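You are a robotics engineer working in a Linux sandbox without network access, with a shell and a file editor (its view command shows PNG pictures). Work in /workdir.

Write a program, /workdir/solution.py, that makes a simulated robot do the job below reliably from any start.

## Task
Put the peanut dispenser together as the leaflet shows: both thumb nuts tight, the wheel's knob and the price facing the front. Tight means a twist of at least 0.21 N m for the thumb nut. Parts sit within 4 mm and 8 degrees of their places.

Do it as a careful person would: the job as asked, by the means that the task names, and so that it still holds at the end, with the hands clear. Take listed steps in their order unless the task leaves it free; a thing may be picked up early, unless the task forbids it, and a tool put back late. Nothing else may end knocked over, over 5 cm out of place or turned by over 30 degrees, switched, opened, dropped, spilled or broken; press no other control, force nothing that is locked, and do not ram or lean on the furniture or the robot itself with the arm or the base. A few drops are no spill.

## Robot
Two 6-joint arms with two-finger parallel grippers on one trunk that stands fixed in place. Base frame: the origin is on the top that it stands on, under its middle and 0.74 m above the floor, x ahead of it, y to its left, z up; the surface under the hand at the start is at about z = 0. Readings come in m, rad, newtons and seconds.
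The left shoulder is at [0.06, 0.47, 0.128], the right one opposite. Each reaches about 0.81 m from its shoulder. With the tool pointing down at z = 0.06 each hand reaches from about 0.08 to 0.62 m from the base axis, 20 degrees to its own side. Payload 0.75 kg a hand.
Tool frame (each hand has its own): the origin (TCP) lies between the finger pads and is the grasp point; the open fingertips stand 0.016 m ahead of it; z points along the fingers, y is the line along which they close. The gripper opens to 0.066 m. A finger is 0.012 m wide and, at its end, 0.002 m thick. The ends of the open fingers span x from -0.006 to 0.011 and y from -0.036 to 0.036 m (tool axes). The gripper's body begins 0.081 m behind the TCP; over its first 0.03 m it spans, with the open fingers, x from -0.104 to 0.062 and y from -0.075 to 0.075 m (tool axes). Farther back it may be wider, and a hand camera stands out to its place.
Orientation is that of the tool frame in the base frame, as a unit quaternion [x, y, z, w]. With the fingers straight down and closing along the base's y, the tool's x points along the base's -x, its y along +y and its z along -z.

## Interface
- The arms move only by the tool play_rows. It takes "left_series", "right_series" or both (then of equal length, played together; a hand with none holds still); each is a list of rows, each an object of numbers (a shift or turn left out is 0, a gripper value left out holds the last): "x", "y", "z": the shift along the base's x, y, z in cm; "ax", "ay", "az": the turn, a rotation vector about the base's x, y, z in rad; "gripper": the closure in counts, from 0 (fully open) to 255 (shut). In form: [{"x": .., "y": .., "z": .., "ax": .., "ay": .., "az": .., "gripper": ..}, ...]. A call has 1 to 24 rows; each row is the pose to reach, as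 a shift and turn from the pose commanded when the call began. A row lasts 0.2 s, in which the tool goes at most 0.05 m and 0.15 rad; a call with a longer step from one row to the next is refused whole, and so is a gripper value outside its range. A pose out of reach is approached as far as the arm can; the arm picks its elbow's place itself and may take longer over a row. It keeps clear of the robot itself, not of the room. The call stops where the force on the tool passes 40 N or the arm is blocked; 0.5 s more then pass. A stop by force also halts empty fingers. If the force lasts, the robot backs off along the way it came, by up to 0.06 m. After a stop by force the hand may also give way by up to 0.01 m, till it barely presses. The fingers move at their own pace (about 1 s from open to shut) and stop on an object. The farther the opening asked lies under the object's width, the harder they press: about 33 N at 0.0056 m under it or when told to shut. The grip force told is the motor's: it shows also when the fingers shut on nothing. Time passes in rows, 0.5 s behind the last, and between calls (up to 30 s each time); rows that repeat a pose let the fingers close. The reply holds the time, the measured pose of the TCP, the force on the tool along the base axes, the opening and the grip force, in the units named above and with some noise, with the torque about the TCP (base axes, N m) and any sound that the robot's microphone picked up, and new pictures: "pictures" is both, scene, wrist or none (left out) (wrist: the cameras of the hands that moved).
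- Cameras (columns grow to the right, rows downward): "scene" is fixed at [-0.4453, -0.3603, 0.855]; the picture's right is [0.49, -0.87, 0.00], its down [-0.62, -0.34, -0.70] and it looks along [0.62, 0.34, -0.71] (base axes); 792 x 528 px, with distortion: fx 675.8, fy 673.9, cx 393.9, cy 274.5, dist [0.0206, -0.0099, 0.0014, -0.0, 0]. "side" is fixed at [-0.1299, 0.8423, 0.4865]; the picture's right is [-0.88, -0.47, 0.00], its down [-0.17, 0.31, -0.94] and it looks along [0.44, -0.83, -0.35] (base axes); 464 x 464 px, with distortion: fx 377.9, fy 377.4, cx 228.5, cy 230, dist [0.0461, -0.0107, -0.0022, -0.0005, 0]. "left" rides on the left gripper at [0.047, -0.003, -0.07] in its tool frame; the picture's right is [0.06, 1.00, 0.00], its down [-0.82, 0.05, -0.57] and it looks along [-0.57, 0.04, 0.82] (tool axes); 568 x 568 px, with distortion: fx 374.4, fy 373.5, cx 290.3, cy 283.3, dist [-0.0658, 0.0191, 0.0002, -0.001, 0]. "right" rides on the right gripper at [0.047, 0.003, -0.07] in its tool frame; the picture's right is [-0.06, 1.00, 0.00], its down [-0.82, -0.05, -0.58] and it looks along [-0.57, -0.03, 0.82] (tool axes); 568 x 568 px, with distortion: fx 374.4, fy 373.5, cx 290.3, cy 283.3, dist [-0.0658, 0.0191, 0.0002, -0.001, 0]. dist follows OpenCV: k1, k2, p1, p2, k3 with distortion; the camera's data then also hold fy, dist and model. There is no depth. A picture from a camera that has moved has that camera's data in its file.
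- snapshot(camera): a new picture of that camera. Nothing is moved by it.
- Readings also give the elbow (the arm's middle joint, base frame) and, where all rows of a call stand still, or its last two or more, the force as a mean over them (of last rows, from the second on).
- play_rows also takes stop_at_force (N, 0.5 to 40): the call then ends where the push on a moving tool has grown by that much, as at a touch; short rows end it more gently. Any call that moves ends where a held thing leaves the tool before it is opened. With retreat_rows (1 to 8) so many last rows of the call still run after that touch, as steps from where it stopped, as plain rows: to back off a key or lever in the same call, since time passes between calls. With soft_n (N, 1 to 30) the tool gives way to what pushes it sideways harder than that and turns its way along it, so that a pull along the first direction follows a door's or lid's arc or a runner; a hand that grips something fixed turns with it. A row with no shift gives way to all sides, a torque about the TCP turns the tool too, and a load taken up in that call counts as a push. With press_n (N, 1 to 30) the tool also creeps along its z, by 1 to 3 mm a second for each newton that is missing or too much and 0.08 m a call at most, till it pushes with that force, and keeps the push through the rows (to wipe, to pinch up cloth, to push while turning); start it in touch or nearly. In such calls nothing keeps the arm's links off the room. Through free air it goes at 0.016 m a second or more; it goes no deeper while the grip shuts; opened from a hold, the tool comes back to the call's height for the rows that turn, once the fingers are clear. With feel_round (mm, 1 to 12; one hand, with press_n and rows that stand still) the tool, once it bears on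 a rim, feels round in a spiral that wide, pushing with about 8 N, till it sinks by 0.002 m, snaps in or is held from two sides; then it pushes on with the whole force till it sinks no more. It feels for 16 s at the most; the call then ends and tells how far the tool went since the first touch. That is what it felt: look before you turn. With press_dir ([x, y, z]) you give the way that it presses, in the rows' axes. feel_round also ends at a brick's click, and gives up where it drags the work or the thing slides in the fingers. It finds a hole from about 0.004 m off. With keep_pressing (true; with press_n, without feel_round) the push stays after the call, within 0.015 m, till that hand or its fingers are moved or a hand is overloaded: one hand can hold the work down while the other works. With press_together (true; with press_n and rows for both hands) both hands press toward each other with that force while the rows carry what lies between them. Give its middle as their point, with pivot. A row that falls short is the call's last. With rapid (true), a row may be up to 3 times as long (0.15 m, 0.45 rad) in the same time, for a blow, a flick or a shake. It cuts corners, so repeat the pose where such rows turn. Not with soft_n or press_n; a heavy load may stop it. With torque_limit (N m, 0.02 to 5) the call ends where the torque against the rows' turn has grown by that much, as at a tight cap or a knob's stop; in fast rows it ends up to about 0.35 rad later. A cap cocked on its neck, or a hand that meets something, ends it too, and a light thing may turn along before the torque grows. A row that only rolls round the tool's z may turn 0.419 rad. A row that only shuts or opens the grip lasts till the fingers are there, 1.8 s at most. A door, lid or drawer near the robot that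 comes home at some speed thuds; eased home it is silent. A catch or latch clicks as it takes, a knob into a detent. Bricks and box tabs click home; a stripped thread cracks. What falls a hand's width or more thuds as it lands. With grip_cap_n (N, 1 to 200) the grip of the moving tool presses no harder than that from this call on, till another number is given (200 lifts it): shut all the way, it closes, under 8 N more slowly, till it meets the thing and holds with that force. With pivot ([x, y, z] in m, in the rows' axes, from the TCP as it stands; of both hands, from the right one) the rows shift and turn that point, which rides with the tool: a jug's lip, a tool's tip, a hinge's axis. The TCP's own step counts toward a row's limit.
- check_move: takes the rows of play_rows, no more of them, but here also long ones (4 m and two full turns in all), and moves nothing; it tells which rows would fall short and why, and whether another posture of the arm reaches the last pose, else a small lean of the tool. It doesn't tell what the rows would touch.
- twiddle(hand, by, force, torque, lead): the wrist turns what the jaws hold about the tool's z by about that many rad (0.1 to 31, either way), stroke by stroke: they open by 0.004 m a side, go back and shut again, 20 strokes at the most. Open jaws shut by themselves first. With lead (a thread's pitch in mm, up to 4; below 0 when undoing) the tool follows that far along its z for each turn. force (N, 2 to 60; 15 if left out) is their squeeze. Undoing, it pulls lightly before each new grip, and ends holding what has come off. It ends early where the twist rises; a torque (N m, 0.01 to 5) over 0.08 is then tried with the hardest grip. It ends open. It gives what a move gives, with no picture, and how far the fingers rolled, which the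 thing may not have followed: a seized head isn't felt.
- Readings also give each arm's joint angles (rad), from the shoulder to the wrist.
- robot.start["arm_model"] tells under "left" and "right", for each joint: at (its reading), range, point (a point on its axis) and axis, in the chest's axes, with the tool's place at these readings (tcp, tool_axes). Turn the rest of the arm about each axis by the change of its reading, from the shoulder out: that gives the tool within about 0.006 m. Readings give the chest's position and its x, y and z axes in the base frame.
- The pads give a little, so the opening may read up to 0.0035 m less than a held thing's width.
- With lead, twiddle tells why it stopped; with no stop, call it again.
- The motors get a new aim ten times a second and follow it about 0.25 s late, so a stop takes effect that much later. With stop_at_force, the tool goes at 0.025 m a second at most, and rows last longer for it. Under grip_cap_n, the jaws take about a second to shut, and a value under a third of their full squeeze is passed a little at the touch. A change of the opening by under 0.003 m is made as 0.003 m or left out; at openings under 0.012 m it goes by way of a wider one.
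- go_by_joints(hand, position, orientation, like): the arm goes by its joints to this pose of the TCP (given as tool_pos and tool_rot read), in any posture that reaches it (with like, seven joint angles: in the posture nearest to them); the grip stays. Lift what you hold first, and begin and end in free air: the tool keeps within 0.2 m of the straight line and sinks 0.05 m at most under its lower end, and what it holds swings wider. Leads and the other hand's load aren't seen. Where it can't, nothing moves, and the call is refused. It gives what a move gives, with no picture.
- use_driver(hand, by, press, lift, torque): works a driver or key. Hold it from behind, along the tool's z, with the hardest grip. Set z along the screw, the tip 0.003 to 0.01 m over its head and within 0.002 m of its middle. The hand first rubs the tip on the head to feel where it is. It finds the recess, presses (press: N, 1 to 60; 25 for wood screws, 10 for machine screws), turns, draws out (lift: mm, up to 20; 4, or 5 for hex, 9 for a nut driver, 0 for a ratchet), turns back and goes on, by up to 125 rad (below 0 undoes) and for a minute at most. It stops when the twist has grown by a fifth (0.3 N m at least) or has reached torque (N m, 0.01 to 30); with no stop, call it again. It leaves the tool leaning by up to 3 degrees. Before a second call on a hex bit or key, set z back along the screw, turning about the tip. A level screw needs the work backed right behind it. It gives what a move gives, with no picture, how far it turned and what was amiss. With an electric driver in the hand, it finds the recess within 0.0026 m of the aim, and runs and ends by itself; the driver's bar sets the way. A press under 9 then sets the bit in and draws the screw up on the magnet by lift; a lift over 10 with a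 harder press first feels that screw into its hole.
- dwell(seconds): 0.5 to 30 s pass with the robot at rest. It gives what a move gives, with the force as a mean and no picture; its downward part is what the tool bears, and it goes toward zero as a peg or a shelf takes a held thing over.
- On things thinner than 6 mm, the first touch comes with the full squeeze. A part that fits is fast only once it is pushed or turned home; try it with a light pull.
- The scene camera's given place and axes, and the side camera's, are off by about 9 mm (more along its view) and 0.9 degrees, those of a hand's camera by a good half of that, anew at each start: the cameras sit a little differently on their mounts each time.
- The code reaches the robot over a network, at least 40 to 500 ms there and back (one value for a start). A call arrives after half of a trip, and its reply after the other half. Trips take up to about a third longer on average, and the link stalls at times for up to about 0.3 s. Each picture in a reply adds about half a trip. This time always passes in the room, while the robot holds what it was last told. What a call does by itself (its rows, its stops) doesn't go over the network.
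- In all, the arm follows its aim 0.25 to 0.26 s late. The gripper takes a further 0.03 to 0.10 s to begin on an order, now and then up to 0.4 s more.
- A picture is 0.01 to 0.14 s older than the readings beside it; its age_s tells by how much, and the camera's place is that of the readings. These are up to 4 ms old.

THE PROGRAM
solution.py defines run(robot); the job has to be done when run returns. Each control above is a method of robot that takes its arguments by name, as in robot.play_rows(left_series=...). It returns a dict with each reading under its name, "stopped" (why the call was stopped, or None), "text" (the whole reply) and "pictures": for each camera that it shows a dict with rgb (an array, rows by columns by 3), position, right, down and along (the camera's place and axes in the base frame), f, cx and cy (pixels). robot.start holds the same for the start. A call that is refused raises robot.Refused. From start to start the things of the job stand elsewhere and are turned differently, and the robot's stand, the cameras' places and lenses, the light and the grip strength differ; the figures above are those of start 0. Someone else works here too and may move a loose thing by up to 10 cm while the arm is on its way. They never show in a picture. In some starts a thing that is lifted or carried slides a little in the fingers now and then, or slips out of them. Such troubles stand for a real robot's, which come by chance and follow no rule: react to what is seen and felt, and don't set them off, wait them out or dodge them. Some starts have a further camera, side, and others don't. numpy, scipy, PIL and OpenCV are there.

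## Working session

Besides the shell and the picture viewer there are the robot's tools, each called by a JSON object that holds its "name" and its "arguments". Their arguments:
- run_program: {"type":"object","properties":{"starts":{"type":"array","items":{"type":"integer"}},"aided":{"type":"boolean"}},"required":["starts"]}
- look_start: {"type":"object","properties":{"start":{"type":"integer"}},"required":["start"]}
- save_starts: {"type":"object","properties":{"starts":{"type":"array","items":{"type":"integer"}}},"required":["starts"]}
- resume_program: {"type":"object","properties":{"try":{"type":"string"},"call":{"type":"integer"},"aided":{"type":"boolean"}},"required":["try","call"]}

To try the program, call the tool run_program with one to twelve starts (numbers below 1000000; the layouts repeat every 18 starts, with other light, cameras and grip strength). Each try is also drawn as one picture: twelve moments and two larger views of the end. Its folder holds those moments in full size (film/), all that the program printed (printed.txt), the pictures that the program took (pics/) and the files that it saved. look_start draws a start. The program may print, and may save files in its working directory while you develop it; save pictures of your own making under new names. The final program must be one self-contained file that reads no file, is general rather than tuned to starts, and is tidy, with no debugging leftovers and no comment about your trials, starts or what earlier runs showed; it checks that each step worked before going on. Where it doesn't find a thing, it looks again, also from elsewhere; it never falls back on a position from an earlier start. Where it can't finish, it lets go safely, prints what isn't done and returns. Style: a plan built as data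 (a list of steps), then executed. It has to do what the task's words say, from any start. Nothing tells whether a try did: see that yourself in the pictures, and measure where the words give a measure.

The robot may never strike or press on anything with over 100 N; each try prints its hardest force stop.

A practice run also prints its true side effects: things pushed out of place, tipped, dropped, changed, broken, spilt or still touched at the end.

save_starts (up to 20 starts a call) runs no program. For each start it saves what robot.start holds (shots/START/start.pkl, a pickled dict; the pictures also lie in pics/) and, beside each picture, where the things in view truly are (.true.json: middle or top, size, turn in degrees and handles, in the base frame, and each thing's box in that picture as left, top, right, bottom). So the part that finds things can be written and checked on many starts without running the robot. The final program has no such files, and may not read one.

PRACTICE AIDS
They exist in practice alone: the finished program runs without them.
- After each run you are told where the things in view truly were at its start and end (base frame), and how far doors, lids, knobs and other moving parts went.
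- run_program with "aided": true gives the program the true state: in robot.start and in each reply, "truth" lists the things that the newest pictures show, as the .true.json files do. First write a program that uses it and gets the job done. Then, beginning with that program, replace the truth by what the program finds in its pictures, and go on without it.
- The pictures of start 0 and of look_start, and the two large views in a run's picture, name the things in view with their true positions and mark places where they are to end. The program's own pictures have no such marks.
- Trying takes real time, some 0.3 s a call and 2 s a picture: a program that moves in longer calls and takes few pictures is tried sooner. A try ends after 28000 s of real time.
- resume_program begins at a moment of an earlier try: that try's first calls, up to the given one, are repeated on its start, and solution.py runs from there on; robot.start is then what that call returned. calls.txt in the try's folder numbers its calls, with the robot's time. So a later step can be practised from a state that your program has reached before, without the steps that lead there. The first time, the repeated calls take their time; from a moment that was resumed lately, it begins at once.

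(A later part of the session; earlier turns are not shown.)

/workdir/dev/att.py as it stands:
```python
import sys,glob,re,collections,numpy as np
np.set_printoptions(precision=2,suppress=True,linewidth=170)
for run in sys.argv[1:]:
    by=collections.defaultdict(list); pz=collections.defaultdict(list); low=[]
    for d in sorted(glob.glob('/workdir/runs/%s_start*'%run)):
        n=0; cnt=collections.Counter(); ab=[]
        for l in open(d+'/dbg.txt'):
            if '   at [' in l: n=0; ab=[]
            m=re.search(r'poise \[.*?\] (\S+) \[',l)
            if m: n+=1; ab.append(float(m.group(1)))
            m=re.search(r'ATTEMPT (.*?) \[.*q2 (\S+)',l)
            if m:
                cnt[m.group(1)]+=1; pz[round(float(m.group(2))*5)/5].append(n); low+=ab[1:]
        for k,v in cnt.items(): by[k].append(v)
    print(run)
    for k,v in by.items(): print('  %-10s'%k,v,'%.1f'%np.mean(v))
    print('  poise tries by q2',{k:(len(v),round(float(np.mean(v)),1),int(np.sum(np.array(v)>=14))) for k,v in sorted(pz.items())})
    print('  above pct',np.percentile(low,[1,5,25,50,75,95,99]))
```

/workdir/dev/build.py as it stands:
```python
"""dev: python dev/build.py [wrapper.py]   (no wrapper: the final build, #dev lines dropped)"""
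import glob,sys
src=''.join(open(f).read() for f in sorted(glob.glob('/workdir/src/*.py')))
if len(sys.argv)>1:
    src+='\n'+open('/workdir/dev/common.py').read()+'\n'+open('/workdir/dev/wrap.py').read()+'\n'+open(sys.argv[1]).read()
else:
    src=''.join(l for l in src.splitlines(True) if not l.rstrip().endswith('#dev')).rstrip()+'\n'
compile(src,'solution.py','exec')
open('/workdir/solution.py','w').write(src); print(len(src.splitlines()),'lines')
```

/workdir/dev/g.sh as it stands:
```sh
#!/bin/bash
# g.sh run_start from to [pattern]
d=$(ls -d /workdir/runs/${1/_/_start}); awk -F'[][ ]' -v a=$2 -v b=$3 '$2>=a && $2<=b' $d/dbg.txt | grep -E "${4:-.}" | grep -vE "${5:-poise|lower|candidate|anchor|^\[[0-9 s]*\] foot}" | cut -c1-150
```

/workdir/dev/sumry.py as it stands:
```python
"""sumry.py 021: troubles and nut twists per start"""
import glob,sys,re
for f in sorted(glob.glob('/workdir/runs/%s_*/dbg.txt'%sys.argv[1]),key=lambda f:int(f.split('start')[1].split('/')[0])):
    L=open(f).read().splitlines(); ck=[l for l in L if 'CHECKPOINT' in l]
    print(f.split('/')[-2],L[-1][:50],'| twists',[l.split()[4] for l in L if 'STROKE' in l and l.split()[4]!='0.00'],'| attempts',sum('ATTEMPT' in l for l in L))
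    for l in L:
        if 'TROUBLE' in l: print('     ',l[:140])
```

{"name": "run_program", "arguments": {"starts": [73,74,75,76,77,78,79,80,81,82,83,84]}}

```text
start 73: the program ran to its end; ended at 1667 s after 1065 calls; force stops 0; side effects: none; picture: runs/029_start73/film.png
truly, at the start (base frame, m): catch dish middle [0.179, 0.127, 0.009], turned -137.0 degrees; measuring cup middle [0.219, -0.208, 0.02], turned 114.0 degrees; dispenser bridge middle [0.379, 0.223, 0.022], turned -112.0 degrees; price plate middle [0.443, 0.196, 0.03], turned -112.0 degrees; dispenser spout middle [0.141, -0.214, 0.021], turned -86.0 degrees; wheel housing middle [0.269, -0.385, 0.025], turned 130.0 degrees; paddle wheel middle [0.312, -0.212, 0.017], turned 157.0 degrees; clear hopper middle [0.468, -0.127, 0.054], turned 90.0 degrees; hopper lid middle [0.42, -0.344, 0.017], turned -142.0 degrees; thumb nut middle [0.184, 0.022, 0.008], turned -22.0 degrees; thumb nut middle [0.2, -0.074, 0.008], turned 35.0 degrees; dispenser foot middle [0.33, -0.03, 0.054], turned -90.0 degrees; drying board middle [0.4, 0.214, 0.009], turned -112.0 degrees; dispenser leaflet middle [0.636, 0.292, 0.133], turned -93.0 degrees; peanut case middle [0.605, -0.36, 0.065], turned -95.0 degrees
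truly, at the end (base frame, m): catch dish middle [0.341, -0.03, 0.023], turned 90.0 degrees; measuring cup middle [0.34, -0.028, 0.038], turned 16.0 degrees; dispenser bridge middle [0.34, -0.031, 0.092], turned -90.0 degrees; price plate middle [0.276, 0.031, 0.038], turned -90.0 degrees; dispenser spout middle [0.341, -0.03, 0.091], turned 180.0 degrees; wheel housing middle [0.341, -0.03, 0.129], turned -90.0 degrees; paddle wheel middle [0.333, -0.029, 0.138], turned -90.0 degrees; clear hopper middle [0.341, -0.029, 0.2], turned 90.0 degrees; hopper lid middle [0.342, -0.029, 0.263], turned -90.0 degrees; thumb nut middle [0.34, 0.04, 0.103], turned -6.0 degrees; thumb nut middle [0.34, -0.1, 0.103], turned -80.0 degrees; drying board middle [0.399, 0.215, 0.009], turned -112.0 degrees; peanut case middle [0.605, -0.36, 0.065], turned -95.0 degrees
The dispenser is put together.

start 74: the program ran to its end; ended at 1590 s after 922 calls; force stops 0; side effects: none; picture: runs/029_start74/film.png
truly, at the start (base frame, m): catch dish middle [0.373, 0.137, 0.009], turned 62.0 degrees; measuring cup middle [0.176, -0.228, 0.02], turned -8.0 degrees; dispenser bridge middle [0.207, 0.197, 0.022], turned -86.0 degrees; price plate middle [0.277, 0.202, 0.03], turned -86.0 degrees; dispenser spout middle [0.495, -0.169, 0.021], turned -108.0 degrees; wheel housing middle [0.159, -0.349, 0.025], turned -160.0 degrees; paddle wheel middle [0.267, -0.267, 0.017], turned -104.0 degrees; clear hopper middle [0.34, -0.401, 0.054], turned 112.0 degrees; hopper lid middle [0.213, -0.526, 0.017], turned -106.0 degrees; thumb nut middle [0.098, -0.009, 0.008], turned -58.0 degrees; thumb nut middle [0.178, -0.093, 0.008], turned 2.0 degrees; peanut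 case middle [0.555, -0.41, 0.065], turned -95.0 degrees; drying board middle [0.229, 0.198, 0.009], turned -86.0 degrees; dispenser leaflet middle [0.595, 0.152, 0.133], turned -87.0 degrees; dispenser foot middle [0.28, -0.08, 0.054], turned -90.0 degrees
truly, at the end (base frame, m): catch dish middle [0.291, -0.079, 0.023], turned 90.0 degrees; measuring cup middle [0.29, -0.079, 0.038], turned -69.0 degrees; dispenser bridge middle [0.291, -0.08, 0.092], turned 90.0 degrees; price plate middle [0.226, -0.018, 0.038], turned -90.0 degrees; dispenser spout middle [0.29, -0.08, 0.091], turned -90.0 degrees; wheel housing middle [0.29, -0.08, 0.129], turned 90.0 degrees; paddle wheel middle [0.282, -0.079, 0.138], turned -90.0 degrees; clear hopper middle [0.29, -0.08, 0.2], turned -90.0 degrees; hopper lid middle [0.29, -0.08, 0.263], turned 90.0 degrees; thumb nut middle [0.29, -0.15, 0.103], turned 155.0 degrees; thumb nut middle [0.29, -0.01, 0.103], turned 64.0 degrees; peanut case middle [0.555, -0.41, 0.065], turned -95.0 degrees; drying board middle [0.229, 0.198, 0.009], turned -86.0 degrees
The dispenser is put together.

start 75: the program ran to its end; ended at 1665 s after 898 calls; force stops 0; side effects: none; picture: runs/029_start75/film.png
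truly, at the start (base frame, m): catch dish middle [0.088, 0.106, 0.009], turned -54.0 degrees; measuring cup middle [0.021, -0.231, 0.02], turned -41.0 degrees; dispenser bridge middle [0.27, 0.176, 0.022], turned -83.0 degrees; price plate middle [0.339, 0.185, 0.03], turned -83.0 degrees; dispenser spout middle [0.368, -0.265, 0.021], turned -107.0 degrees; wheel housing middle [0.48, -0.188, 0.025], turned -117.0 degrees; paddle wheel middle [0.266, -0.253, 0.017], turned 43.0 degrees; clear hopper middle [0.393, -0.417, 0.054], turned -89.0 degrees; hopper lid middle [0.228, -0.388, 0.017], turned -59.0 degrees; thumb nut middle [0.111, -0.007, 0.008], turned -45.0 degrees; thumb nut middle [0.113, -0.144, 0.008], turned 13.0 degrees; peanut case middle [0.555, -0.41, 0.065], turned -95.0 degrees; dispenser leaflet middle [0.528, 0.246, 0.133], turned -77.0 degrees; drying board middle [0.292, 0.179, 0.009], turned -83.0 degrees
truly, at the end (base frame, m): catch dish middle [0.291, -0.079, 0.023], turned -90.0 degrees; measuring cup middle [0.291, -0.079, 0.038], turned -103.0 degrees; dispenser bridge middle [0.29, -0.081, 0.092], turned -90.0 degrees; price plate middle [0.226, -0.018, 0.038], turned -90.0 degrees; dispenser spout middle [0.29, -0.08, 0.091], turned 90.0 degrees; wheel housing middle [0.29, -0.08, 0.129], turned -90.0 degrees; paddle wheel middle [0.281, -0.079, 0.138], turned -90.0 degrees; clear hopper middle [0.29, -0.08, 0.2], turned 90.0 degrees; hopper lid middle [0.29, -0.079, 0.263], turned 90.0 degrees; thumb nut middle [0.29, -0.15, 0.103], turned -165.0 degrees; thumb nut middle [0.29, -0.01, 0.103], turned -141.0 degrees; peanut case middle [0.555, -0.41, 0.065], turned -95.0 degrees; dispenser leaflet middle [0.528, 0.246,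 0.133], turned -77.0 degrees; drying board middle [0.291, 0.179, 0.009], turned -83.0 degrees
The dispenser is put together.

start 76: the program ran to its end; ended at 1500 s after 892 calls; force stops 0; side effects: none; picture: runs/029_start76/film.png
truly, at the start (base frame, m): catch dish middle [0.117, 0.173, 0.009], turned -37.0 degrees; measuring cup middle [0.157, 0.001, 0.02], turned -110.0 degrees; dispenser bridge middle [0.294, 0.191, 0.022], turned -75.0 degrees; price plate middle [0.362, 0.209, 0.03], turned -75.0 degrees; dispenser spout middle [0.172, -0.245, 0.021], turned 111.0 degrees; wheel housing middle [-0.009, -0.332, 0.025], turned 3.0 degrees; paddle wheel middle [0.314, -0.23, 0.017], turned -75.0 degrees; clear hopper middle [0.361, -0.405, 0.054], turned 71.0 degrees; hopper lid middle [0.224, -0.48, 0.017], turned -84.0 degrees; thumb nut middle [0.147, -0.083, 0.008], turned 9.0 degrees; thumb nut middle [0.142, -0.161, 0.008], turned -4.0 degrees; peanut case middle [0.555, -0.41, 0.065], turned -95.0 degrees; drying board middle [0.316, 0.197, 0.009], turned -75.0 degrees; dispenser leaflet middle [0.557, 0.131, 0.133], turned -96.0 degrees
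truly, at the end (base frame, m): catch dish middle [0.29, -0.08, 0.023], turned -90.0 degrees; measuring cup middle [0.289, -0.08, 0.038], turned -46.0 degrees; dispenser bridge middle [0.29, -0.081, 0.092], turned 90.0 degrees; price plate middle [0.226, -0.018, 0.038], turned -90.0 degrees; dispenser spout middle [0.291, -0.08, 0.091], turned 0.0 degrees; wheel housing middle [0.29, -0.08, 0.129], turned 90.0 degrees; paddle wheel middle [0.282, -0.079, 0.138], turned -90.0 degrees; clear hopper middle [0.29, -0.079, 0.2], turned -90.0 degrees; hopper lid middle [0.29, -0.079, 0.263], turned 90.0 degrees; thumb nut middle [0.29, -0.15, 0.103], turned -84.0 degrees; thumb nut middle [0.29, -0.01, 0.103], turned -179.0 degrees; peanut case middle [0.555, -0.41, 0.065], turned -95.0 degrees; drying board middle [0.317, 0.197, 0.009], turned -75.0 degrees
The dispenser is put together.

start 77: the program ran to its end; ended at 1902 s after 1068 calls; force stops 0; side effects: none; picture: runs/029_start77/film.png
truly, at the start (base frame, m): catch dish middle [0.264, 0.258, 0.009], turned 171.0 degrees; measuring cup middle [0.261, 0.13, 0.02], turned 178.0 degrees; dispenser bridge middle [0.385, 0.203, 0.022], turned -84.0 degrees; price plate middle [0.454, 0.211, 0.03], turned -84.0 degrees; dispenser spout middle [0.136, -0.289, 0.021], turned 27.0 degrees; wheel housing middle [0.455, -0.318, 0.025], turned -148.0 degrees; paddle wheel middle [0.265, -0.224, 0.017], turned 51.0 degrees; clear hopper middle [0.345, -0.412, 0.054], turned -94.0 degrees; hopper lid middle [0.495, -0.152, 0.017], turned -45.0 degrees; thumb nut middle [0.213, -0.003, 0.008], turned -2.0 degrees; thumb nut middle [0.154, -0.093, 0.008], turned 176.0 degrees; dispenser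 foot middle [0.33, -0.03, 0.054], turned -90.0 degrees; drying board middle [0.407, 0.205, 0.009], turned -84.0 degrees; dispenser leaflet middle [0.605, 0.148, 0.133], turned -91.0 degrees; peanut case middle [0.605, -0.36, 0.065], turned -95.0 degrees
truly, at the end (base frame, m): catch dish middle [0.341, -0.029, 0.023], turned 90.0 degrees; measuring cup middle [0.34, -0.029, 0.038], turned -30.0 degrees; dispenser bridge middle [0.339, -0.029, 0.092], turned -90.0 degrees; price plate middle [0.276, 0.032, 0.038], turned -90.0 degrees; dispenser spout middle [0.34, -0.029, 0.091], turned -90.0 degrees; wheel housing middle [0.339, -0.028, 0.129], turned -90.0 degrees; paddle wheel middle [0.332, -0.028, 0.138], turned -90.0 degrees; clear hopper middle [0.34, -0.028, 0.2], turned 90.0 degrees; hopper lid middle [0.34, -0.028, 0.263], turned -90.0 degrees; thumb nut middle [0.34, 0.041, 0.103], turned -76.0 degrees; thumb nut middle [0.34, -0.099, 0.103], turned 68.0 degrees; peanut case middle [0.605, -0.36, 0.065], turned -95.0 degrees; drying board middle [0.406, 0.205, 0.009], turned -83.0 degrees
While trying to set the dish between the foot's brackets: the dish is not where it was.
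The dispenser is put together.

start 78: the program ran to its end; ended at 2229 s after 1390 calls; force stops 0; side effects: none; picture: runs/029_start78/film.png
truly, at the start (base frame, m): catch dish middle [0.143, 0.197, 0.009], turned 43.0 degrees; measuring cup middle [0.148, 0.033, 0.02], turned 162.0 degrees; dispenser bridge middle [0.306, 0.178, 0.022], turned -87.0 degrees; price plate middle [0.376, 0.181, 0.03], turned -87.0 degrees; dispenser spout middle [0.411, -0.054, 0.021], turned -108.0 degrees; wheel housing middle [0.466, -0.212, 0.025], turned -41.0 degrees; paddle wheel middle [0.216, -0.263, 0.017], turned -177.0 degrees; clear hopper middle [0.369, -0.366, 0.054], turned -93.0 degrees; hopper lid middle [0.233, -0.441, 0.017], turned 131.0 degrees; thumb nut middle [0.164, -0.074, 0.008], turned 34.0 degrees; thumb nut middle [0.106, -0.09, 0.008], turned -132.0 degrees; drying board middle [0.328, 0.179, 0.009], turned -87.0 degrees; dispenser foot middle [0.28, -0.08, 0.054], turned -90.0 degrees; dispenser leaflet middle [0.585, 0.137, 0.133], turned -85.0 degrees; peanut case middle [0.555, -0.41, 0.065], turned -95.0 degrees
truly, at the end (base frame, m): catch dish middle [0.29, -0.079, 0.023], turned 90.0 degrees; measuring cup middle [0.291, -0.079, 0.038], turned -137.0 degrees; dispenser bridge middle [0.291, -0.079, 0.092], turned -90.0 degrees; price plate middle [0.227, -0.018, 0.038], turned -90.0 degrees; dispenser spout middle [0.29, -0.078, 0.091], turned 90.0 degrees; wheel housing middle [0.29, -0.079, 0.129], turned 90.0 degrees; paddle wheel middle [0.283, -0.079, 0.138], turned -89.0 degrees; clear hopper middle [0.29, -0.079, 0.2], turned 91.0 degrees; hopper lid middle [0.29, -0.078, 0.263], turned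 -89.0 degrees; thumb nut middle [0.29, -0.149, 0.103], turned -77.0 degrees; thumb nut middle [0.29, -0.009, 0.103], turned -122.0 degrees; peanut case middle [0.555, -0.41, 0.065], turned -95.0 degrees; drying board middle [0.327, 0.179, 0.009], turned -87.0 degrees
While trying to set the dish between the foot's brackets: the dish is not where it was.
While trying to hang the spout in the bridge: the spout does not go in.
The dispenser is put together.

start 79: the program ran to its end; ended at 1590 s after 863 calls; force stops 0; side effects: none; picture: runs/029_start79/film.png
truly, at the start (base frame, m): catch dish middle [0.133, 0.092, 0.009], turned -10.0 degrees; measuring cup middle [0.224, -0.201, 0.02], turned -163.0 degrees; dispenser bridge middle [0.33, 0.195, 0.022], turned -93.0 degrees; price plate middle [0.4, 0.192, 0.03], turned -93.0 degrees; dispenser spout middle [0.198, -0.28, 0.021], turned 98.0 degrees; wheel housing middle [0.472, -0.418, 0.025], turned -84.0 degrees; paddle wheel middle [0.382, -0.188, 0.017], turned -75.0 degrees; clear hopper middle [0.491, -0.159, 0.054], turned -106.0 degrees; hopper lid middle [0.37, -0.328, 0.017], turned 70.0 degrees; thumb nut middle [0.18, 0.004, 0.008], turned -20.0 degrees; thumb nut middle [0.201, -0.092, 0.008], turned -107.0 degrees; dispenser foot middle [0.33, -0.03, 0.054], turned -90.0 degrees; drying board middle [0.352, 0.194, 0.009], turned -93.0 degrees; dispenser leaflet middle [0.571, 0.193, 0.133], turned -85.0 degrees; peanut case middle [0.605, -0.36, 0.065], turned -95.0 degrees
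truly, at the end (base frame, m): catch dish middle [0.341, -0.03, 0.023], turned -90.0 degrees; measuring cup middle [0.339, -0.03, 0.038], turned 77.0 degrees; dispenser bridge middle [0.341, -0.03, 0.092], turned -90.0 degrees; price plate middle [0.276, 0.031, 0.038], turned -90.0 degrees; dispenser spout middle [0.342, -0.029, 0.091], turned 0.0 degrees; wheel housing middle [0.342, -0.029, 0.129], turned -90.0 degrees; paddle wheel middle [0.334, -0.028, 0.138], turned -90.0 degrees; clear hopper middle [0.342, -0.028, 0.2], turned -90.0 degrees; hopper lid middle [0.342, -0.028, 0.263], turned -90.0 degrees; thumb nut middle [0.34, 0.04, 0.103], turned 1.0 degrees; thumb nut middle [0.341, -0.1, 0.103], turned 148.0 degrees; drying board middle [0.353, 0.194, 0.009], turned -93.0 degrees; peanut case middle [0.605, -0.36, 0.065], turned -95.0 degrees
The dispenser is put together.

start 80: the program ran to its end; ended at 1590 s after 902 calls; force stops 0; side effects: none; picture: runs/029_start80/film.png
truly, at the start (base frame, m): catch dish middle [0.117, 0.192, 0.009], turned 79.0 degrees; measuring cup middle [0.358, 0.137, 0.02], turned 169.0 degrees; dispenser bridge middle [0.218, 0.198, 0.022], turned -90.0 degrees; price plate middle [0.288, 0.198, 0.03], turned -90.0 degrees; dispenser spout middle [0.42, -0.029, 0.021], turned 127.0 degrees; wheel housing middle [0.141, -0.224, 0.025], turned 49.0 degrees; paddle wheel middle [0.283, -0.18, 0.017], turned -85.0 degrees; clear hopper middle [0.394, -0.258, 0.054], turned -98.0 degrees; hopper lid middle [0.271, -0.412, 0.017], turned -158.0 degrees; thumb nut middle [0.109, 0.001, 0.008], turned -108.0 degrees; thumb nut middle [0.166, -0.122, 0.008], turned -165.0 degrees; dispenser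 foot middle [0.28, -0.03, 0.054], turned -90.0 degrees; drying board middle [0.241, 0.198, 0.009], turned -90.0 degrees; dispenser leaflet middle [0.579, 0.24, 0.133], turned -91.0 degrees; peanut case middle [0.555, -0.36, 0.065], turned -95.0 degrees
truly, at the end (base frame, m): catch dish middle [0.291, -0.031, 0.023], turned 90.0 degrees; measuring cup middle [0.291, -0.033, 0.038], turned -135.0 degrees; dispenser bridge middle [0.291, -0.031, 0.092], turned 90.0 degrees; price plate middle [0.226, 0.032, 0.038], turned -90.0 degrees; dispenser spout middle [0.291, -0.03, 0.091], turned 180.0 degrees; wheel housing middle [0.291, -0.03, 0.129], turned 90.0 degrees; paddle wheel middle [0.284, -0.029, 0.138], turned -90.0 degrees; clear hopper middle [0.292, -0.029, 0.2], turned -90.0 degrees; hopper lid middle [0.292, -0.029, 0.263], turned 90.0 degrees; thumb nut middle [0.29, 0.04, 0.103], turned -56.0 degrees; thumb nut middle [0.29, -0.1, 0.103], turned 58.0 degrees; peanut case middle [0.555, -0.36, 0.065], turned -95.0 degrees; drying board middle [0.241, 0.198, 0.009], turned -90.0 degrees; dispenser leaflet middle [0.579, 0.24, 0.133], turned -91.0 degrees
The dispenser is put together.

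start 81: the program ran to its end; ended at 1607 s after 883 calls; force stops 0; side effects: none; picture: runs/029_start81/film.png
truly, at the start (base frame, m): catch dish middle [0.125, 0.131, 0.009], turned 166.0 degrees; measuring cup middle [0.235, 0.13, 0.02], turned 118.0 degrees; dispenser bridge middle [0.411, 0.249, 0.022], turned -88.0 degrees; price plate middle [0.481, 0.251, 0.03], turned -88.0 degrees; dispenser spout middle [0.205, -0.26, 0.021], turned -170.0 degrees; wheel housing middle [0.476, -0.019, 0.025], turned -18.0 degrees; paddle wheel middle [0.334, -0.205, 0.017], turned -100.0 degrees; clear hopper middle [0.457, -0.307, 0.054], turned -110.0 degrees; hopper lid middle [0.21, -0.38, 0.017], turned -152.0 degrees; thumb nut middle [0.318, 0.142, 0.008], turned -159.0 degrees; thumb nut middle [0.19, 0.011, 0.008], turned 17.0 degrees; dispenser foot middle [0.33, -0.03, 0.054], turned -90.0 degrees; drying board middle [0.433, 0.25, 0.009], turned -88.0 degrees; dispenser leaflet middle [0.663, 0.257, 0.133], turned -87.0 degrees; peanut case middle [0.605, -0.36, 0.065], turned -95.0 degrees
truly, at the end (base frame, m): catch dish middle [0.339, -0.03, 0.023], turned 90.0 degrees; measuring cup middle [0.34, -0.028, 0.038], turned 119.0 degrees; dispenser bridge middle [0.339, -0.031, 0.092], turned -90.0 degrees; price plate middle [0.276, 0.032, 0.038], turned -90.0 degrees; dispenser spout middle [0.34, -0.03, 0.091], turned 90.0 degrees; wheel housing middle [0.34, -0.03, 0.129], turned -90.0 degrees; paddle wheel middle [0.332, -0.03, 0.138], turned -90.0 degrees; clear hopper middle [0.34, -0.03, 0.2], turned -90.0 degrees; hopper lid middle [0.341, -0.03, 0.263], turned 90.0 degrees; thumb nut middle [0.34, 0.04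, 0.103], turned -137.0 degrees; thumb nut middle [0.34, -0.1, 0.103], turned 56.0 degrees; drying board middle [0.433, 0.25, 0.009], turned -88.0 degrees; peanut case middle [0.605, -0.36, 0.065], turned -95.0 degrees
The dispenser is put together.

start 82: the program ran to its end; ended at 1840 s after 929 calls; force stops 0; side effects: none; picture: runs/029_start82/film.png
truly, at the start (base frame, m): catch dish middle [0.149, 0.176, 0.009], turned 69.0 degrees; measuring cup middle [0.489, -0.054, 0.02], turned -59.0 degrees; dispenser bridge middle [0.32, 0.195, 0.022], turned -90.0 degrees; price plate middle [0.39, 0.195, 0.03], turned -90.0 degrees; dispenser spout middle [0.488, -0.144, 0.021], turned 135.0 degrees; wheel housing middle [0.193, -0.318, 0.025], turned 135.0 degrees; paddle wheel middle [0.218, -0.187, 0.017], turned -128.0 degrees; clear hopper middle [0.41, -0.33, 0.054], turned 96.0 degrees; hopper lid middle [0.308, -0.348, 0.017], turned -88.0 degrees; thumb nut middle [0.193, -0.008, 0.008], turned 19.0 degrees; thumb nut middle [0.208, -0.083, 0.008], turned 67.0 degrees; drying board middle [0.343, 0.195, 0.009], turned -90.0 degrees; dispenser foot middle [0.33, -0.03, 0.054], turned -90.0 degrees; dispenser leaflet middle [0.539, 0.226, 0.133], turned -93.0 degrees; peanut case middle [0.605, -0.36, 0.065], turned -95.0 degrees
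truly, at the end (base frame, m): catch dish middle [0.34, -0.029, 0.023], turned -89.0 degrees; measuring cup middle [0.341, -0.029, 0.038], turned -29.0 degrees; dispenser bridge middle [0.341, -0.03, 0.092], turned -90.0 degrees; price plate middle [0.276, 0.031, 0.038], turned -90.0 degrees; dispenser spout middle [0.34, -0.03, 0.091], turned -180.0 degrees; wheel housing middle [0.34, -0.03, 0.129], turned -90.0 degrees; paddle wheel middle [0.332, -0.029, 0.138], turned -90.0 degrees; clear hopper middle [0.34, -0.03, 0.2], turned -90.0 degrees; hopper lid middle [0.34, -0.029, 0.263], turned 90.0 degrees; thumb nut middle [0.34, 0.04, 0.103], turned 15.0 degrees; thumb nut middle [0.34, -0.1, 0.103], turned -33.0 degrees; drying board middle [0.342, 0.195, 0.009], turned -90.0 degrees; dispenser leaflet middle [0.539, 0.226, 0.133], turned -93.0 degrees; peanut case middle [0.605, -0.36, 0.065], turned -95.0 degrees
The dispenser is put together.

start 83: the program ran to its end; ended at 2141 s after 1058 calls; force stops 0; side effects: none; picture: runs/029_start83/film.png
truly, at the start (base frame, m): catch dish middle [0.181, 0.202, 0.009], turned -45.0 degrees; measuring cup middle [0.455, 0.133, 0.02], turned -84.0 degrees; dispenser bridge middle [0.324, 0.168, 0.022], turned -90.0 degrees; price plate middle [0.394, 0.168, 0.03], turned -90.0 degrees; dispenser spout middle [0.544, -0.247, 0.021], turned -95.0 degrees; wheel housing middle [0.202, -0.27, 0.025], turned 159.0 degrees; paddle wheel middle [0.372, -0.234, 0.017], turned -88.0 degrees; clear hopper middle [0.439, -0.489, 0.054], turned -59.0 degrees; hopper lid middle [0.304, -0.447, 0.017], turned -104.0 degrees; thumb nut middle [0.142, -0.063, 0.008], turned 70.0 degrees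; thumb nut middle [0.168, -0.115, 0.008], turned -177.0 degrees; dispenser foot middle [0.33, -0.08, 0.054], turned -90.0 degrees; drying board middle [0.347, 0.168, 0.009], turned -90.0 degrees; dispenser leaflet middle [0.617, 0.175, 0.133], turned -90.0 degrees; peanut case middle [0.605, -0.41, 0.065], turned -95.0 degrees
truly, at the end (base frame, m): catch dish middle [0.34, -0.08, 0.023], turned 90.0 degrees; measuring cup middle [0.34, -0.078, 0.038], turned -62.0 degrees; dispenser bridge middle [0.34, -0.08, 0.092], turned -90.0 degrees; price plate middle [0.276, -0.018, 0.038], turned -90.0 degrees; dispenser spout middle [0.34, -0.079, 0.091], turned 90.0 degrees; wheel housing middle [0.339, -0.079, 0.129], turned -90.0 degrees; paddle wheel middle [0.331, -0.078, 0.138], turned -90.0 degrees; clear hopper middle [0.34, -0.079, 0.2], turned 90.0 degrees; hopper lid middle [0.34, -0.079, 0.263], turned 90.0 degrees; thumb nut middle [0.34, -0.15, 0.103], turned -32.0 degrees; thumb nut middle [0.34, -0.01, 0.103], turned -26.0 degrees; peanut case middle [0.605, -0.41, 0.065], turned -95.0 degrees; drying board middle [0.345, 0.168, 0.009], turned -91.0 degrees
The dispenser is put together.

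start 84: the program ran to its end; ended at 2483 s after 1566 calls; force stops 0; side effects: none; picture: runs/029_start84/film.png
truly, at the start (base frame, m): catch dish middle [0.119, 0.094, 0.009], turned -100.0 degrees; measuring cup middle [0.195, 0.056, 0.02], turned -2.0 degrees; dispenser bridge middle [0.229, 0.201, 0.022], turned -84.0 degrees; price plate middle [0.298, 0.209, 0.03], turned -84.0 degrees; dispenser spout middle [0.401, -0.156, 0.021], turned -84.0 degrees; wheel housing middle [0.026, -0.294, 0.025], turned -28.0 degrees; paddle wheel middle [0.282, -0.271, 0.017], turned -92.0 degrees; clear hopper middle [0.406, -0.243, 0.054], turned 168.0 degrees; hopper lid middle [0.165, -0.261, 0.017], turned 109.0 degrees; thumb nut middle [0.129, -0.058, 0.008], turned 36.0 degrees; thumb nut middle [0.157, -0.144, 0.008], turned -160.0 degrees; dispenser foot middle [0.28, -0.08, 0.054], turned -90.0 degrees; dispenser leaflet middle [0.551, 0.19, 0.133], turned -76.0 degrees; drying board middle [0.251, 0.204, 0.009], turned -84.0 degrees; peanut case middle [0.555, -0.41, 0.065], turned -95.0 degrees
truly, at the end (base frame, m): catch dish middle [0.29, -0.081, 0.023], turned -90.0 degrees; measuring cup middle [0.291, -0.08, 0.038], turned 28.0 degrees; dispenser bridge middle [0.291, -0.081, 0.092], turned 90.0 degrees; price plate middle [0.226, -0.018, 0.038], turned -90.0 degrees; dispenser spout middle [0.291, -0.081, 0.091], turned 90.0 degrees; wheel housing middle [0.291, -0.08, 0.129], turned 90.0 degrees; paddle wheel middle [0.284, -0.08, 0.138], turned -90.0 degrees; clear hopper middle [0.29, -0.08, 0.2], turned -90.0 degrees; hopper lid middle [0.291, -0.08, 0.263], turned -90.0 degrees; thumb nut middle [0.29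, -0.15, 0.103], turned -77.0 degrees; thumb nut middle [0.29, -0.01, 0.103], turned 13.0 degrees; peanut case middle [0.555, -0.41, 0.065], turned -95.0 degrees; drying board middle [0.251, 0.204, 0.009], turned -83.0 degrees
While trying to set the hopper in the housing: the hopper does not go in.
The dispenser is put together.
```

```bash
cd /workdir; python dev/build.py; python dev/sumry.py 029 | cut -c1-200; python dev/att.py 029; grep -c "OFF CENTRE" runs/029_start*/dbg.txt | tr '\n' ' '
```

```text
2012 lines
029_start73 [1065 1666s] END real 1962s cpu 101s | twists ['0.34', '0.41'] | attempts 26
029_start74 [922 1590s] END real 1844s cpu 107s | twists ['0.37', '0.43'] | attempts 21
029_start75 [898 1664s] END real 1864s cpu 75s | twists ['0.34', '0.39'] | attempts 22
029_start76 [892 1500s] END real 1703s cpu 75s | twists ['0.41', '0.40'] | attempts 19
029_start77 [1068 1902s] END real 2132s cpu 109s | twists ['0.32', '0.33'] | attempts 24
      [91 200s] TROUBLE the dish is not where it was
029_start78 [1390 2229s] END real 2725s cpu 127s | twists ['0.38', '0.35'] | attempts 46
      [86 198s] TROUBLE the dish is not where it was
      [927 1545s] TROUBLE the spout does not go in
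029_start79 [863 1590s] END real 1840s cpu 95s | twists ['0.36', '0.33'] | attempts 24
029_start80 [902 1590s] END real 1829s cpu 80s | twists ['0.39', '0.33'] | attempts 22
029_start81 [883 1606s] END real 1816s cpu 86s | twists ['0.32', '0.38'] | attempts 18
029_start82 [929 1839s] END real 2032s cpu 77s | twists ['0.41', '0.37'] | attempts 20
029_start83 [1058 2141s] END real 2356s cpu 115s | twists ['0.38', '0.33'] | attempts 24
029_start84 [1566 2483s] END real 3000s cpu 175s | twists ['0.29', '0.26'] | attempts 60
      [1187 1911s] TROUBLE the hopper does not go in
029
  dish       [1, 4, 3, 2, 4, 1, 1, 3, 2, 3, 2, 4] 2.5
  cup        [2, 2, 2, 2, 2, 2, 2, 2, 3, 2, 2, 2] 2.1
  bridge     [2, 2, 4, 3, 6, 5, 2, 4, 2, 5, 2, 5] 3.5
  left nut   [11, 4, 1, 1, 1, 1, 5, 3, 1, 1, 4, 1] 2.8
  right nut  [1, 1, 1, 1, 2, 1, 2, 1, 1, 1, 2, 1] 1.2
  spout      [2, 2, 2, 2, 2, 26, 3, 2, 2, 2, 2, 2] 4.1
  housing    [1, 1, 3, 1, 1, 1, 1, 1, 1, 1, 2, 1] 1.2
  wheel      [2, 2, 2, 2, 2, 2, 2, 2, 2, 2, 2, 2] 2.0
  hopper     [2, 1, 1, 1, 1, 2, 1, 2, 2, 1, 2, 39] 4.6
  lid        [1, 1, 1, 1, 2, 1, 3, 1, 1, 1, 1, 1] 1.2
  plate      [1, 1, 2, 3, 1, 4, 2, 1, 1, 1, 3, 2] 1.8
  poise tries by q2 {1.2: (13, 5.7, 1), 1.4: (186, 7.0, 34), 1.6: (91, 6.6, 17), 1.8: (31, 6.5, 4), 2.0: (5, 4.0, 0)}
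  above pct [-4.13 -2.83 -1.14  0.02  1.13  2.76  4.43]
runs/029_start73/dbg.txt:0 runs/029_start74/dbg.txt:0 runs/029_start75/dbg.txt:0 runs/029_start76/dbg.txt:0 runs/029_start77/dbg.txt:0 runs/029_start78/dbg.txt:0 runs/029_start79/dbg.txt:0 runs/029_start80/dbg.txt:0 runs/029_start81/dbg.txt:0 runs/029_start82/dbg.txt:0 runs/029_start83/dbg.txt:0 runs/029_start84/dbg.txt:0 
```

```bash
cd /workdir && dev/g.sh 029_78 0 99999 "FETCH spout|ATTEMPT spout|TROUBLE" | cut -c1-110 | head -36; dev/g.sh 029_84 0 99999 "FETCH hopper|ATTEMPT hopper|TROUBLE" | cut -c1-110 | head -32
```

```text
[86 198s] TROUBLE the dish is not where it was
[619 1183s] FETCH spout spout right tilt 10 [0.64] None
[650 1224s] ATTEMPT spout [0. 0.] [ 0.59 -2.64 21.22] -1.28 q2 1.56
[661 1236s] ATTEMPT spout [0. 0.] [0.22 0.62 2.48] 1.98 q2 1.60
[668 1244s] ATTEMPT spout [-0.25 -0.5 ] [ 0.83 -0.37  2.44] 1.94 q2 1.61
[688 1267s] ATTEMPT spout [-0.75 -0.25] [-0.07 -0.36  2.21] 1.71 q2 1.60
[699 1280s] ATTEMPT spout [-1.25  0.25] [-0.39 -0.34  2.7 ] 2.20 q2 1.61
[708 1290s] ATTEMPT spout [-1.  1.] [0.01 0.19 2.85] 2.35 q2 1.60
[719 1303s] ATTEMPT spout [-1.25  1.  ] [-0.29  0.17  2.93] 2.43 q2 1.60
[727 1313s] ATTEMPT spout [-1.25  1.  ] [-0.9   0.46  8.06] 7.56 q2 1.59
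[737 1324s] ATTEMPT spout [-0.75 -1.75] [ 0.63 -0.44  2.88] 2.38 q2 1.62
[752 1342s] ATTEMPT spout [-1.  -1.5] [-0.04 -0.32  2.47] 1.97 q2 1.62
[763 1354s] ATTEMPT spout [1.  1.5] [ 0.03 -0.19  3.03] 2.53 q2 1.62
[784 1379s] ATTEMPT spout [1.  1.5] [-0.26  0.21  3.11] 2.61 q2 1.61
[799 1397s] ATTEMPT spout [1.  1.5] [ 0.48 -0.25  2.75] 2.25 q2 1.62
[808 1407s] ATTEMPT spout [1.  1.5] [0.19 0.14 3.11] 2.61 q2 1.61
[828 1430s] ATTEMPT spout [-1.  -1.5] [0.49 0.08 2.52] 2.02 q2 1.61
[835 1438s] ATTEMPT spout [-1.  -1.5] [-0.31  0.4   7.29] 6.79 q2 1.61
[844 1449s] ATTEMPT spout [-1.  -1.5] [-0.17  0.31  2.73] 2.23 q2 1.60
[861 1469s] ATTEMPT spout [-1.  -1.5] [-0.22 -0.31  2.71] 2.21 q2 1.62
[873 1483s] ATTEMPT spout [-1.  -1.5] [-0.1  -0.56  2.51] 2.01 q2 1.62
[893 1506s] ATTEMPT spout [1.25 1.5 ] [0.59 0.21 3.12] 2.62 q2 1.62
[901 1515s] ATTEMPT spout [-1.25 -1.5 ] [ 0.11 -0.43  2.85] 2.35 q2 1.62
[909 1524s] ATTEMPT spout [-1.25 -1.5 ] [ 0.07 -0.03  2.59] 2.09 q2 1.61
[917 1533s] ATTEMPT spout [-1.25 -1.5 ] [ 0.09 -0.32  2.52] 2.02 q2 1.62
[927 1545s] ATTEMPT spout [-1.25 -1.5 ] [ 0.19 -0.51  2.83] 2.33 q2 1.61
[927 1545s] TROUBLE the spout does not go in
[955 1591s] FETCH spout spout right tilt 0 [0.48] None
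[994 1661s] ATTEMPT spout [0. 0.] [ 1.17 -0.75 21.53] -0.97 q2 1.42
[1003 1671s] ATTEMPT spout [0. 0.] [-0.29 -0.02  0.28] -0.22 q2 1.47
[887 1488s] FETCH hopper hopper right tilt 20 [0.59] None
[921 1556s] ATTEMPT hopper [0. 0.] [-1.68  0.63  8.46] 3.96 q2 1.43
[937 1576s] ATTEMPT hopper [0. 0.] [-1.59  1.13  7.82] 3.32 q2 1.44
[945 1585s] ATTEMPT hopper [0. 0.] [-1.    0.47  7.8 ] 3.30 q2 1.44
[951 1594s] ATTEMPT hopper [0.25 0.  ] [-1.8   0.35  8.3 ] 3.80 q2 1.43
[966 1615s] ATTEMPT hopper [0.25 0.  ] [-0.26  2.27  9.47] 4.97 q2 1.43
[977 1628s] ATTEMPT hopper [0.25 0.  ] [-0.54  1.61  6.92] 2.42 q2 1.43
[984 1636s] ATTEMPT hopper [0.25 0.  ] [2.15 1.74 7.04] 2.54 q2 1.44
[1000 1658s] ATTEMPT hopper [0.25 0.  ] [-1.85 -1.3   8.91] 4.41 q2 1.44
[1006 1668s] ATTEMPT hopper [0.25 0.  ] [-1.92  0.76  8.52] 4.02 q2 1.43
[1016 1680s] ATTEMPT hopper [0.25 0.  ] [-2.24  0.07  9.27] 4.77 q2 1.43
[1024 1692s] ATTEMPT hopper [0.25 0.  ] [-1.6   1.49  9.94] 5.44 q2 1.46
[1042 1714s] ATTEMPT hopper [0.25 0.  ] [2.25 0.75 8.28] 3.78 q2 1.45
[1052 1729s] ATTEMPT hopper [0.25 0.  ] [-0.84  2.02  8.52] 4.02 q2 1.44
[1058 1736s] ATTEMPT hopper [0.25 0.  ] [-0.87  0.97  7.76] 3.26 q2 1.44
[1074 1758s] ATTEMPT hopper [ 0.25 -0.25] [1.72 1.29 8.46] 3.96 q2 1.44
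[1090 1780s] ATTEMPT hopper [ 0.25 -0.25] [-0.22 -3.08  8.25] 3.75 q2 1.46
[1101 1795s] ATTEMPT hopper [ 0.25 -0.25] [0.97 1.18 7.61] 3.11 q2 1.45
[1105 1801s] ATTEMPT hopper [ 0.25 -0.25] [0.08 1.79 6.57] 2.07 q2 1.44
[1122 1823s] ATTEMPT hopper [ 0.25 -0.25] [-1.49  0.91  8.37] 3.87 q2 1.43
[1135 1841s] ATTEMPT hopper [ 0.25 -0.25] [ 0.66 -0.31  7.86] 3.36 q2 1.47
[1157 1871s] ATTEMPT hopper [ 0.   -0.25] [-1.71  0.58  7.83] 3.33 q2 1.46
[1170 1889s] ATTEMPT hopper [ 0.   -0.25] [-1.73  0.17  7.44] 2.94 q2 1.47
[1178 1901s] ATTEMPT hopper [ 0.   -0.25] [-0.18  1.47  6.16] 1.66 q2 1.50
[1187 1911s] ATTEMPT hopper [ 0.   -0.25] [-1.39  0.84  7.1 ] 2.60 q2 1.50
[1187 1911s] TROUBLE the hopper does not go in
[1211 1951s] FETCH hopper hopper right tilt 20 [0.72] None
[1246 2011s] ATTEMPT hopper [0. 0.] [-2.44  0.19  8.99] 4.49 q2 1.39
[1262 2032s] ATTEMPT hopper [0. 0.] [-2.73  0.8   8.91] 4.41 q2 1.38
[1274 2049s] ATTEMPT hopper [0. 0.] [-1.58  2.01  9.22] 4.72 q2 1.40
[1294 2076s] ATTEMPT hopper [0. 0.] [-1.86  1.27  8.57] 4.07 q2 1.40
[1304 2091s] ATTEMPT hopper [0. 0.] [-2.01  1.79  7.68] 3.18 q2 1.40
```

```bash
cd /workdir && ls && wc -l solution.py src/* && ls runs | tail -5 && ls backup | tail
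```

```text
backup
dev
falls
pics
runs
shots
solution.py
src
start0
v
  2012 solution.py
   108 src/10_geometry.py
   227 src/20_shapes.py
   177 src/30_vision.py
   285 src/40_arm.py
    92 src/50_plan.py
   325 src/60_world.py
   167 src/65_finder.py
    52 src/70_calibration.py
   611 src/80_job.py
  4056 total
029_start80
029_start81
029_start82
029_start83
029_start84
src_017
src_018
src_019
src_021
src_023
src_024
src_029
```

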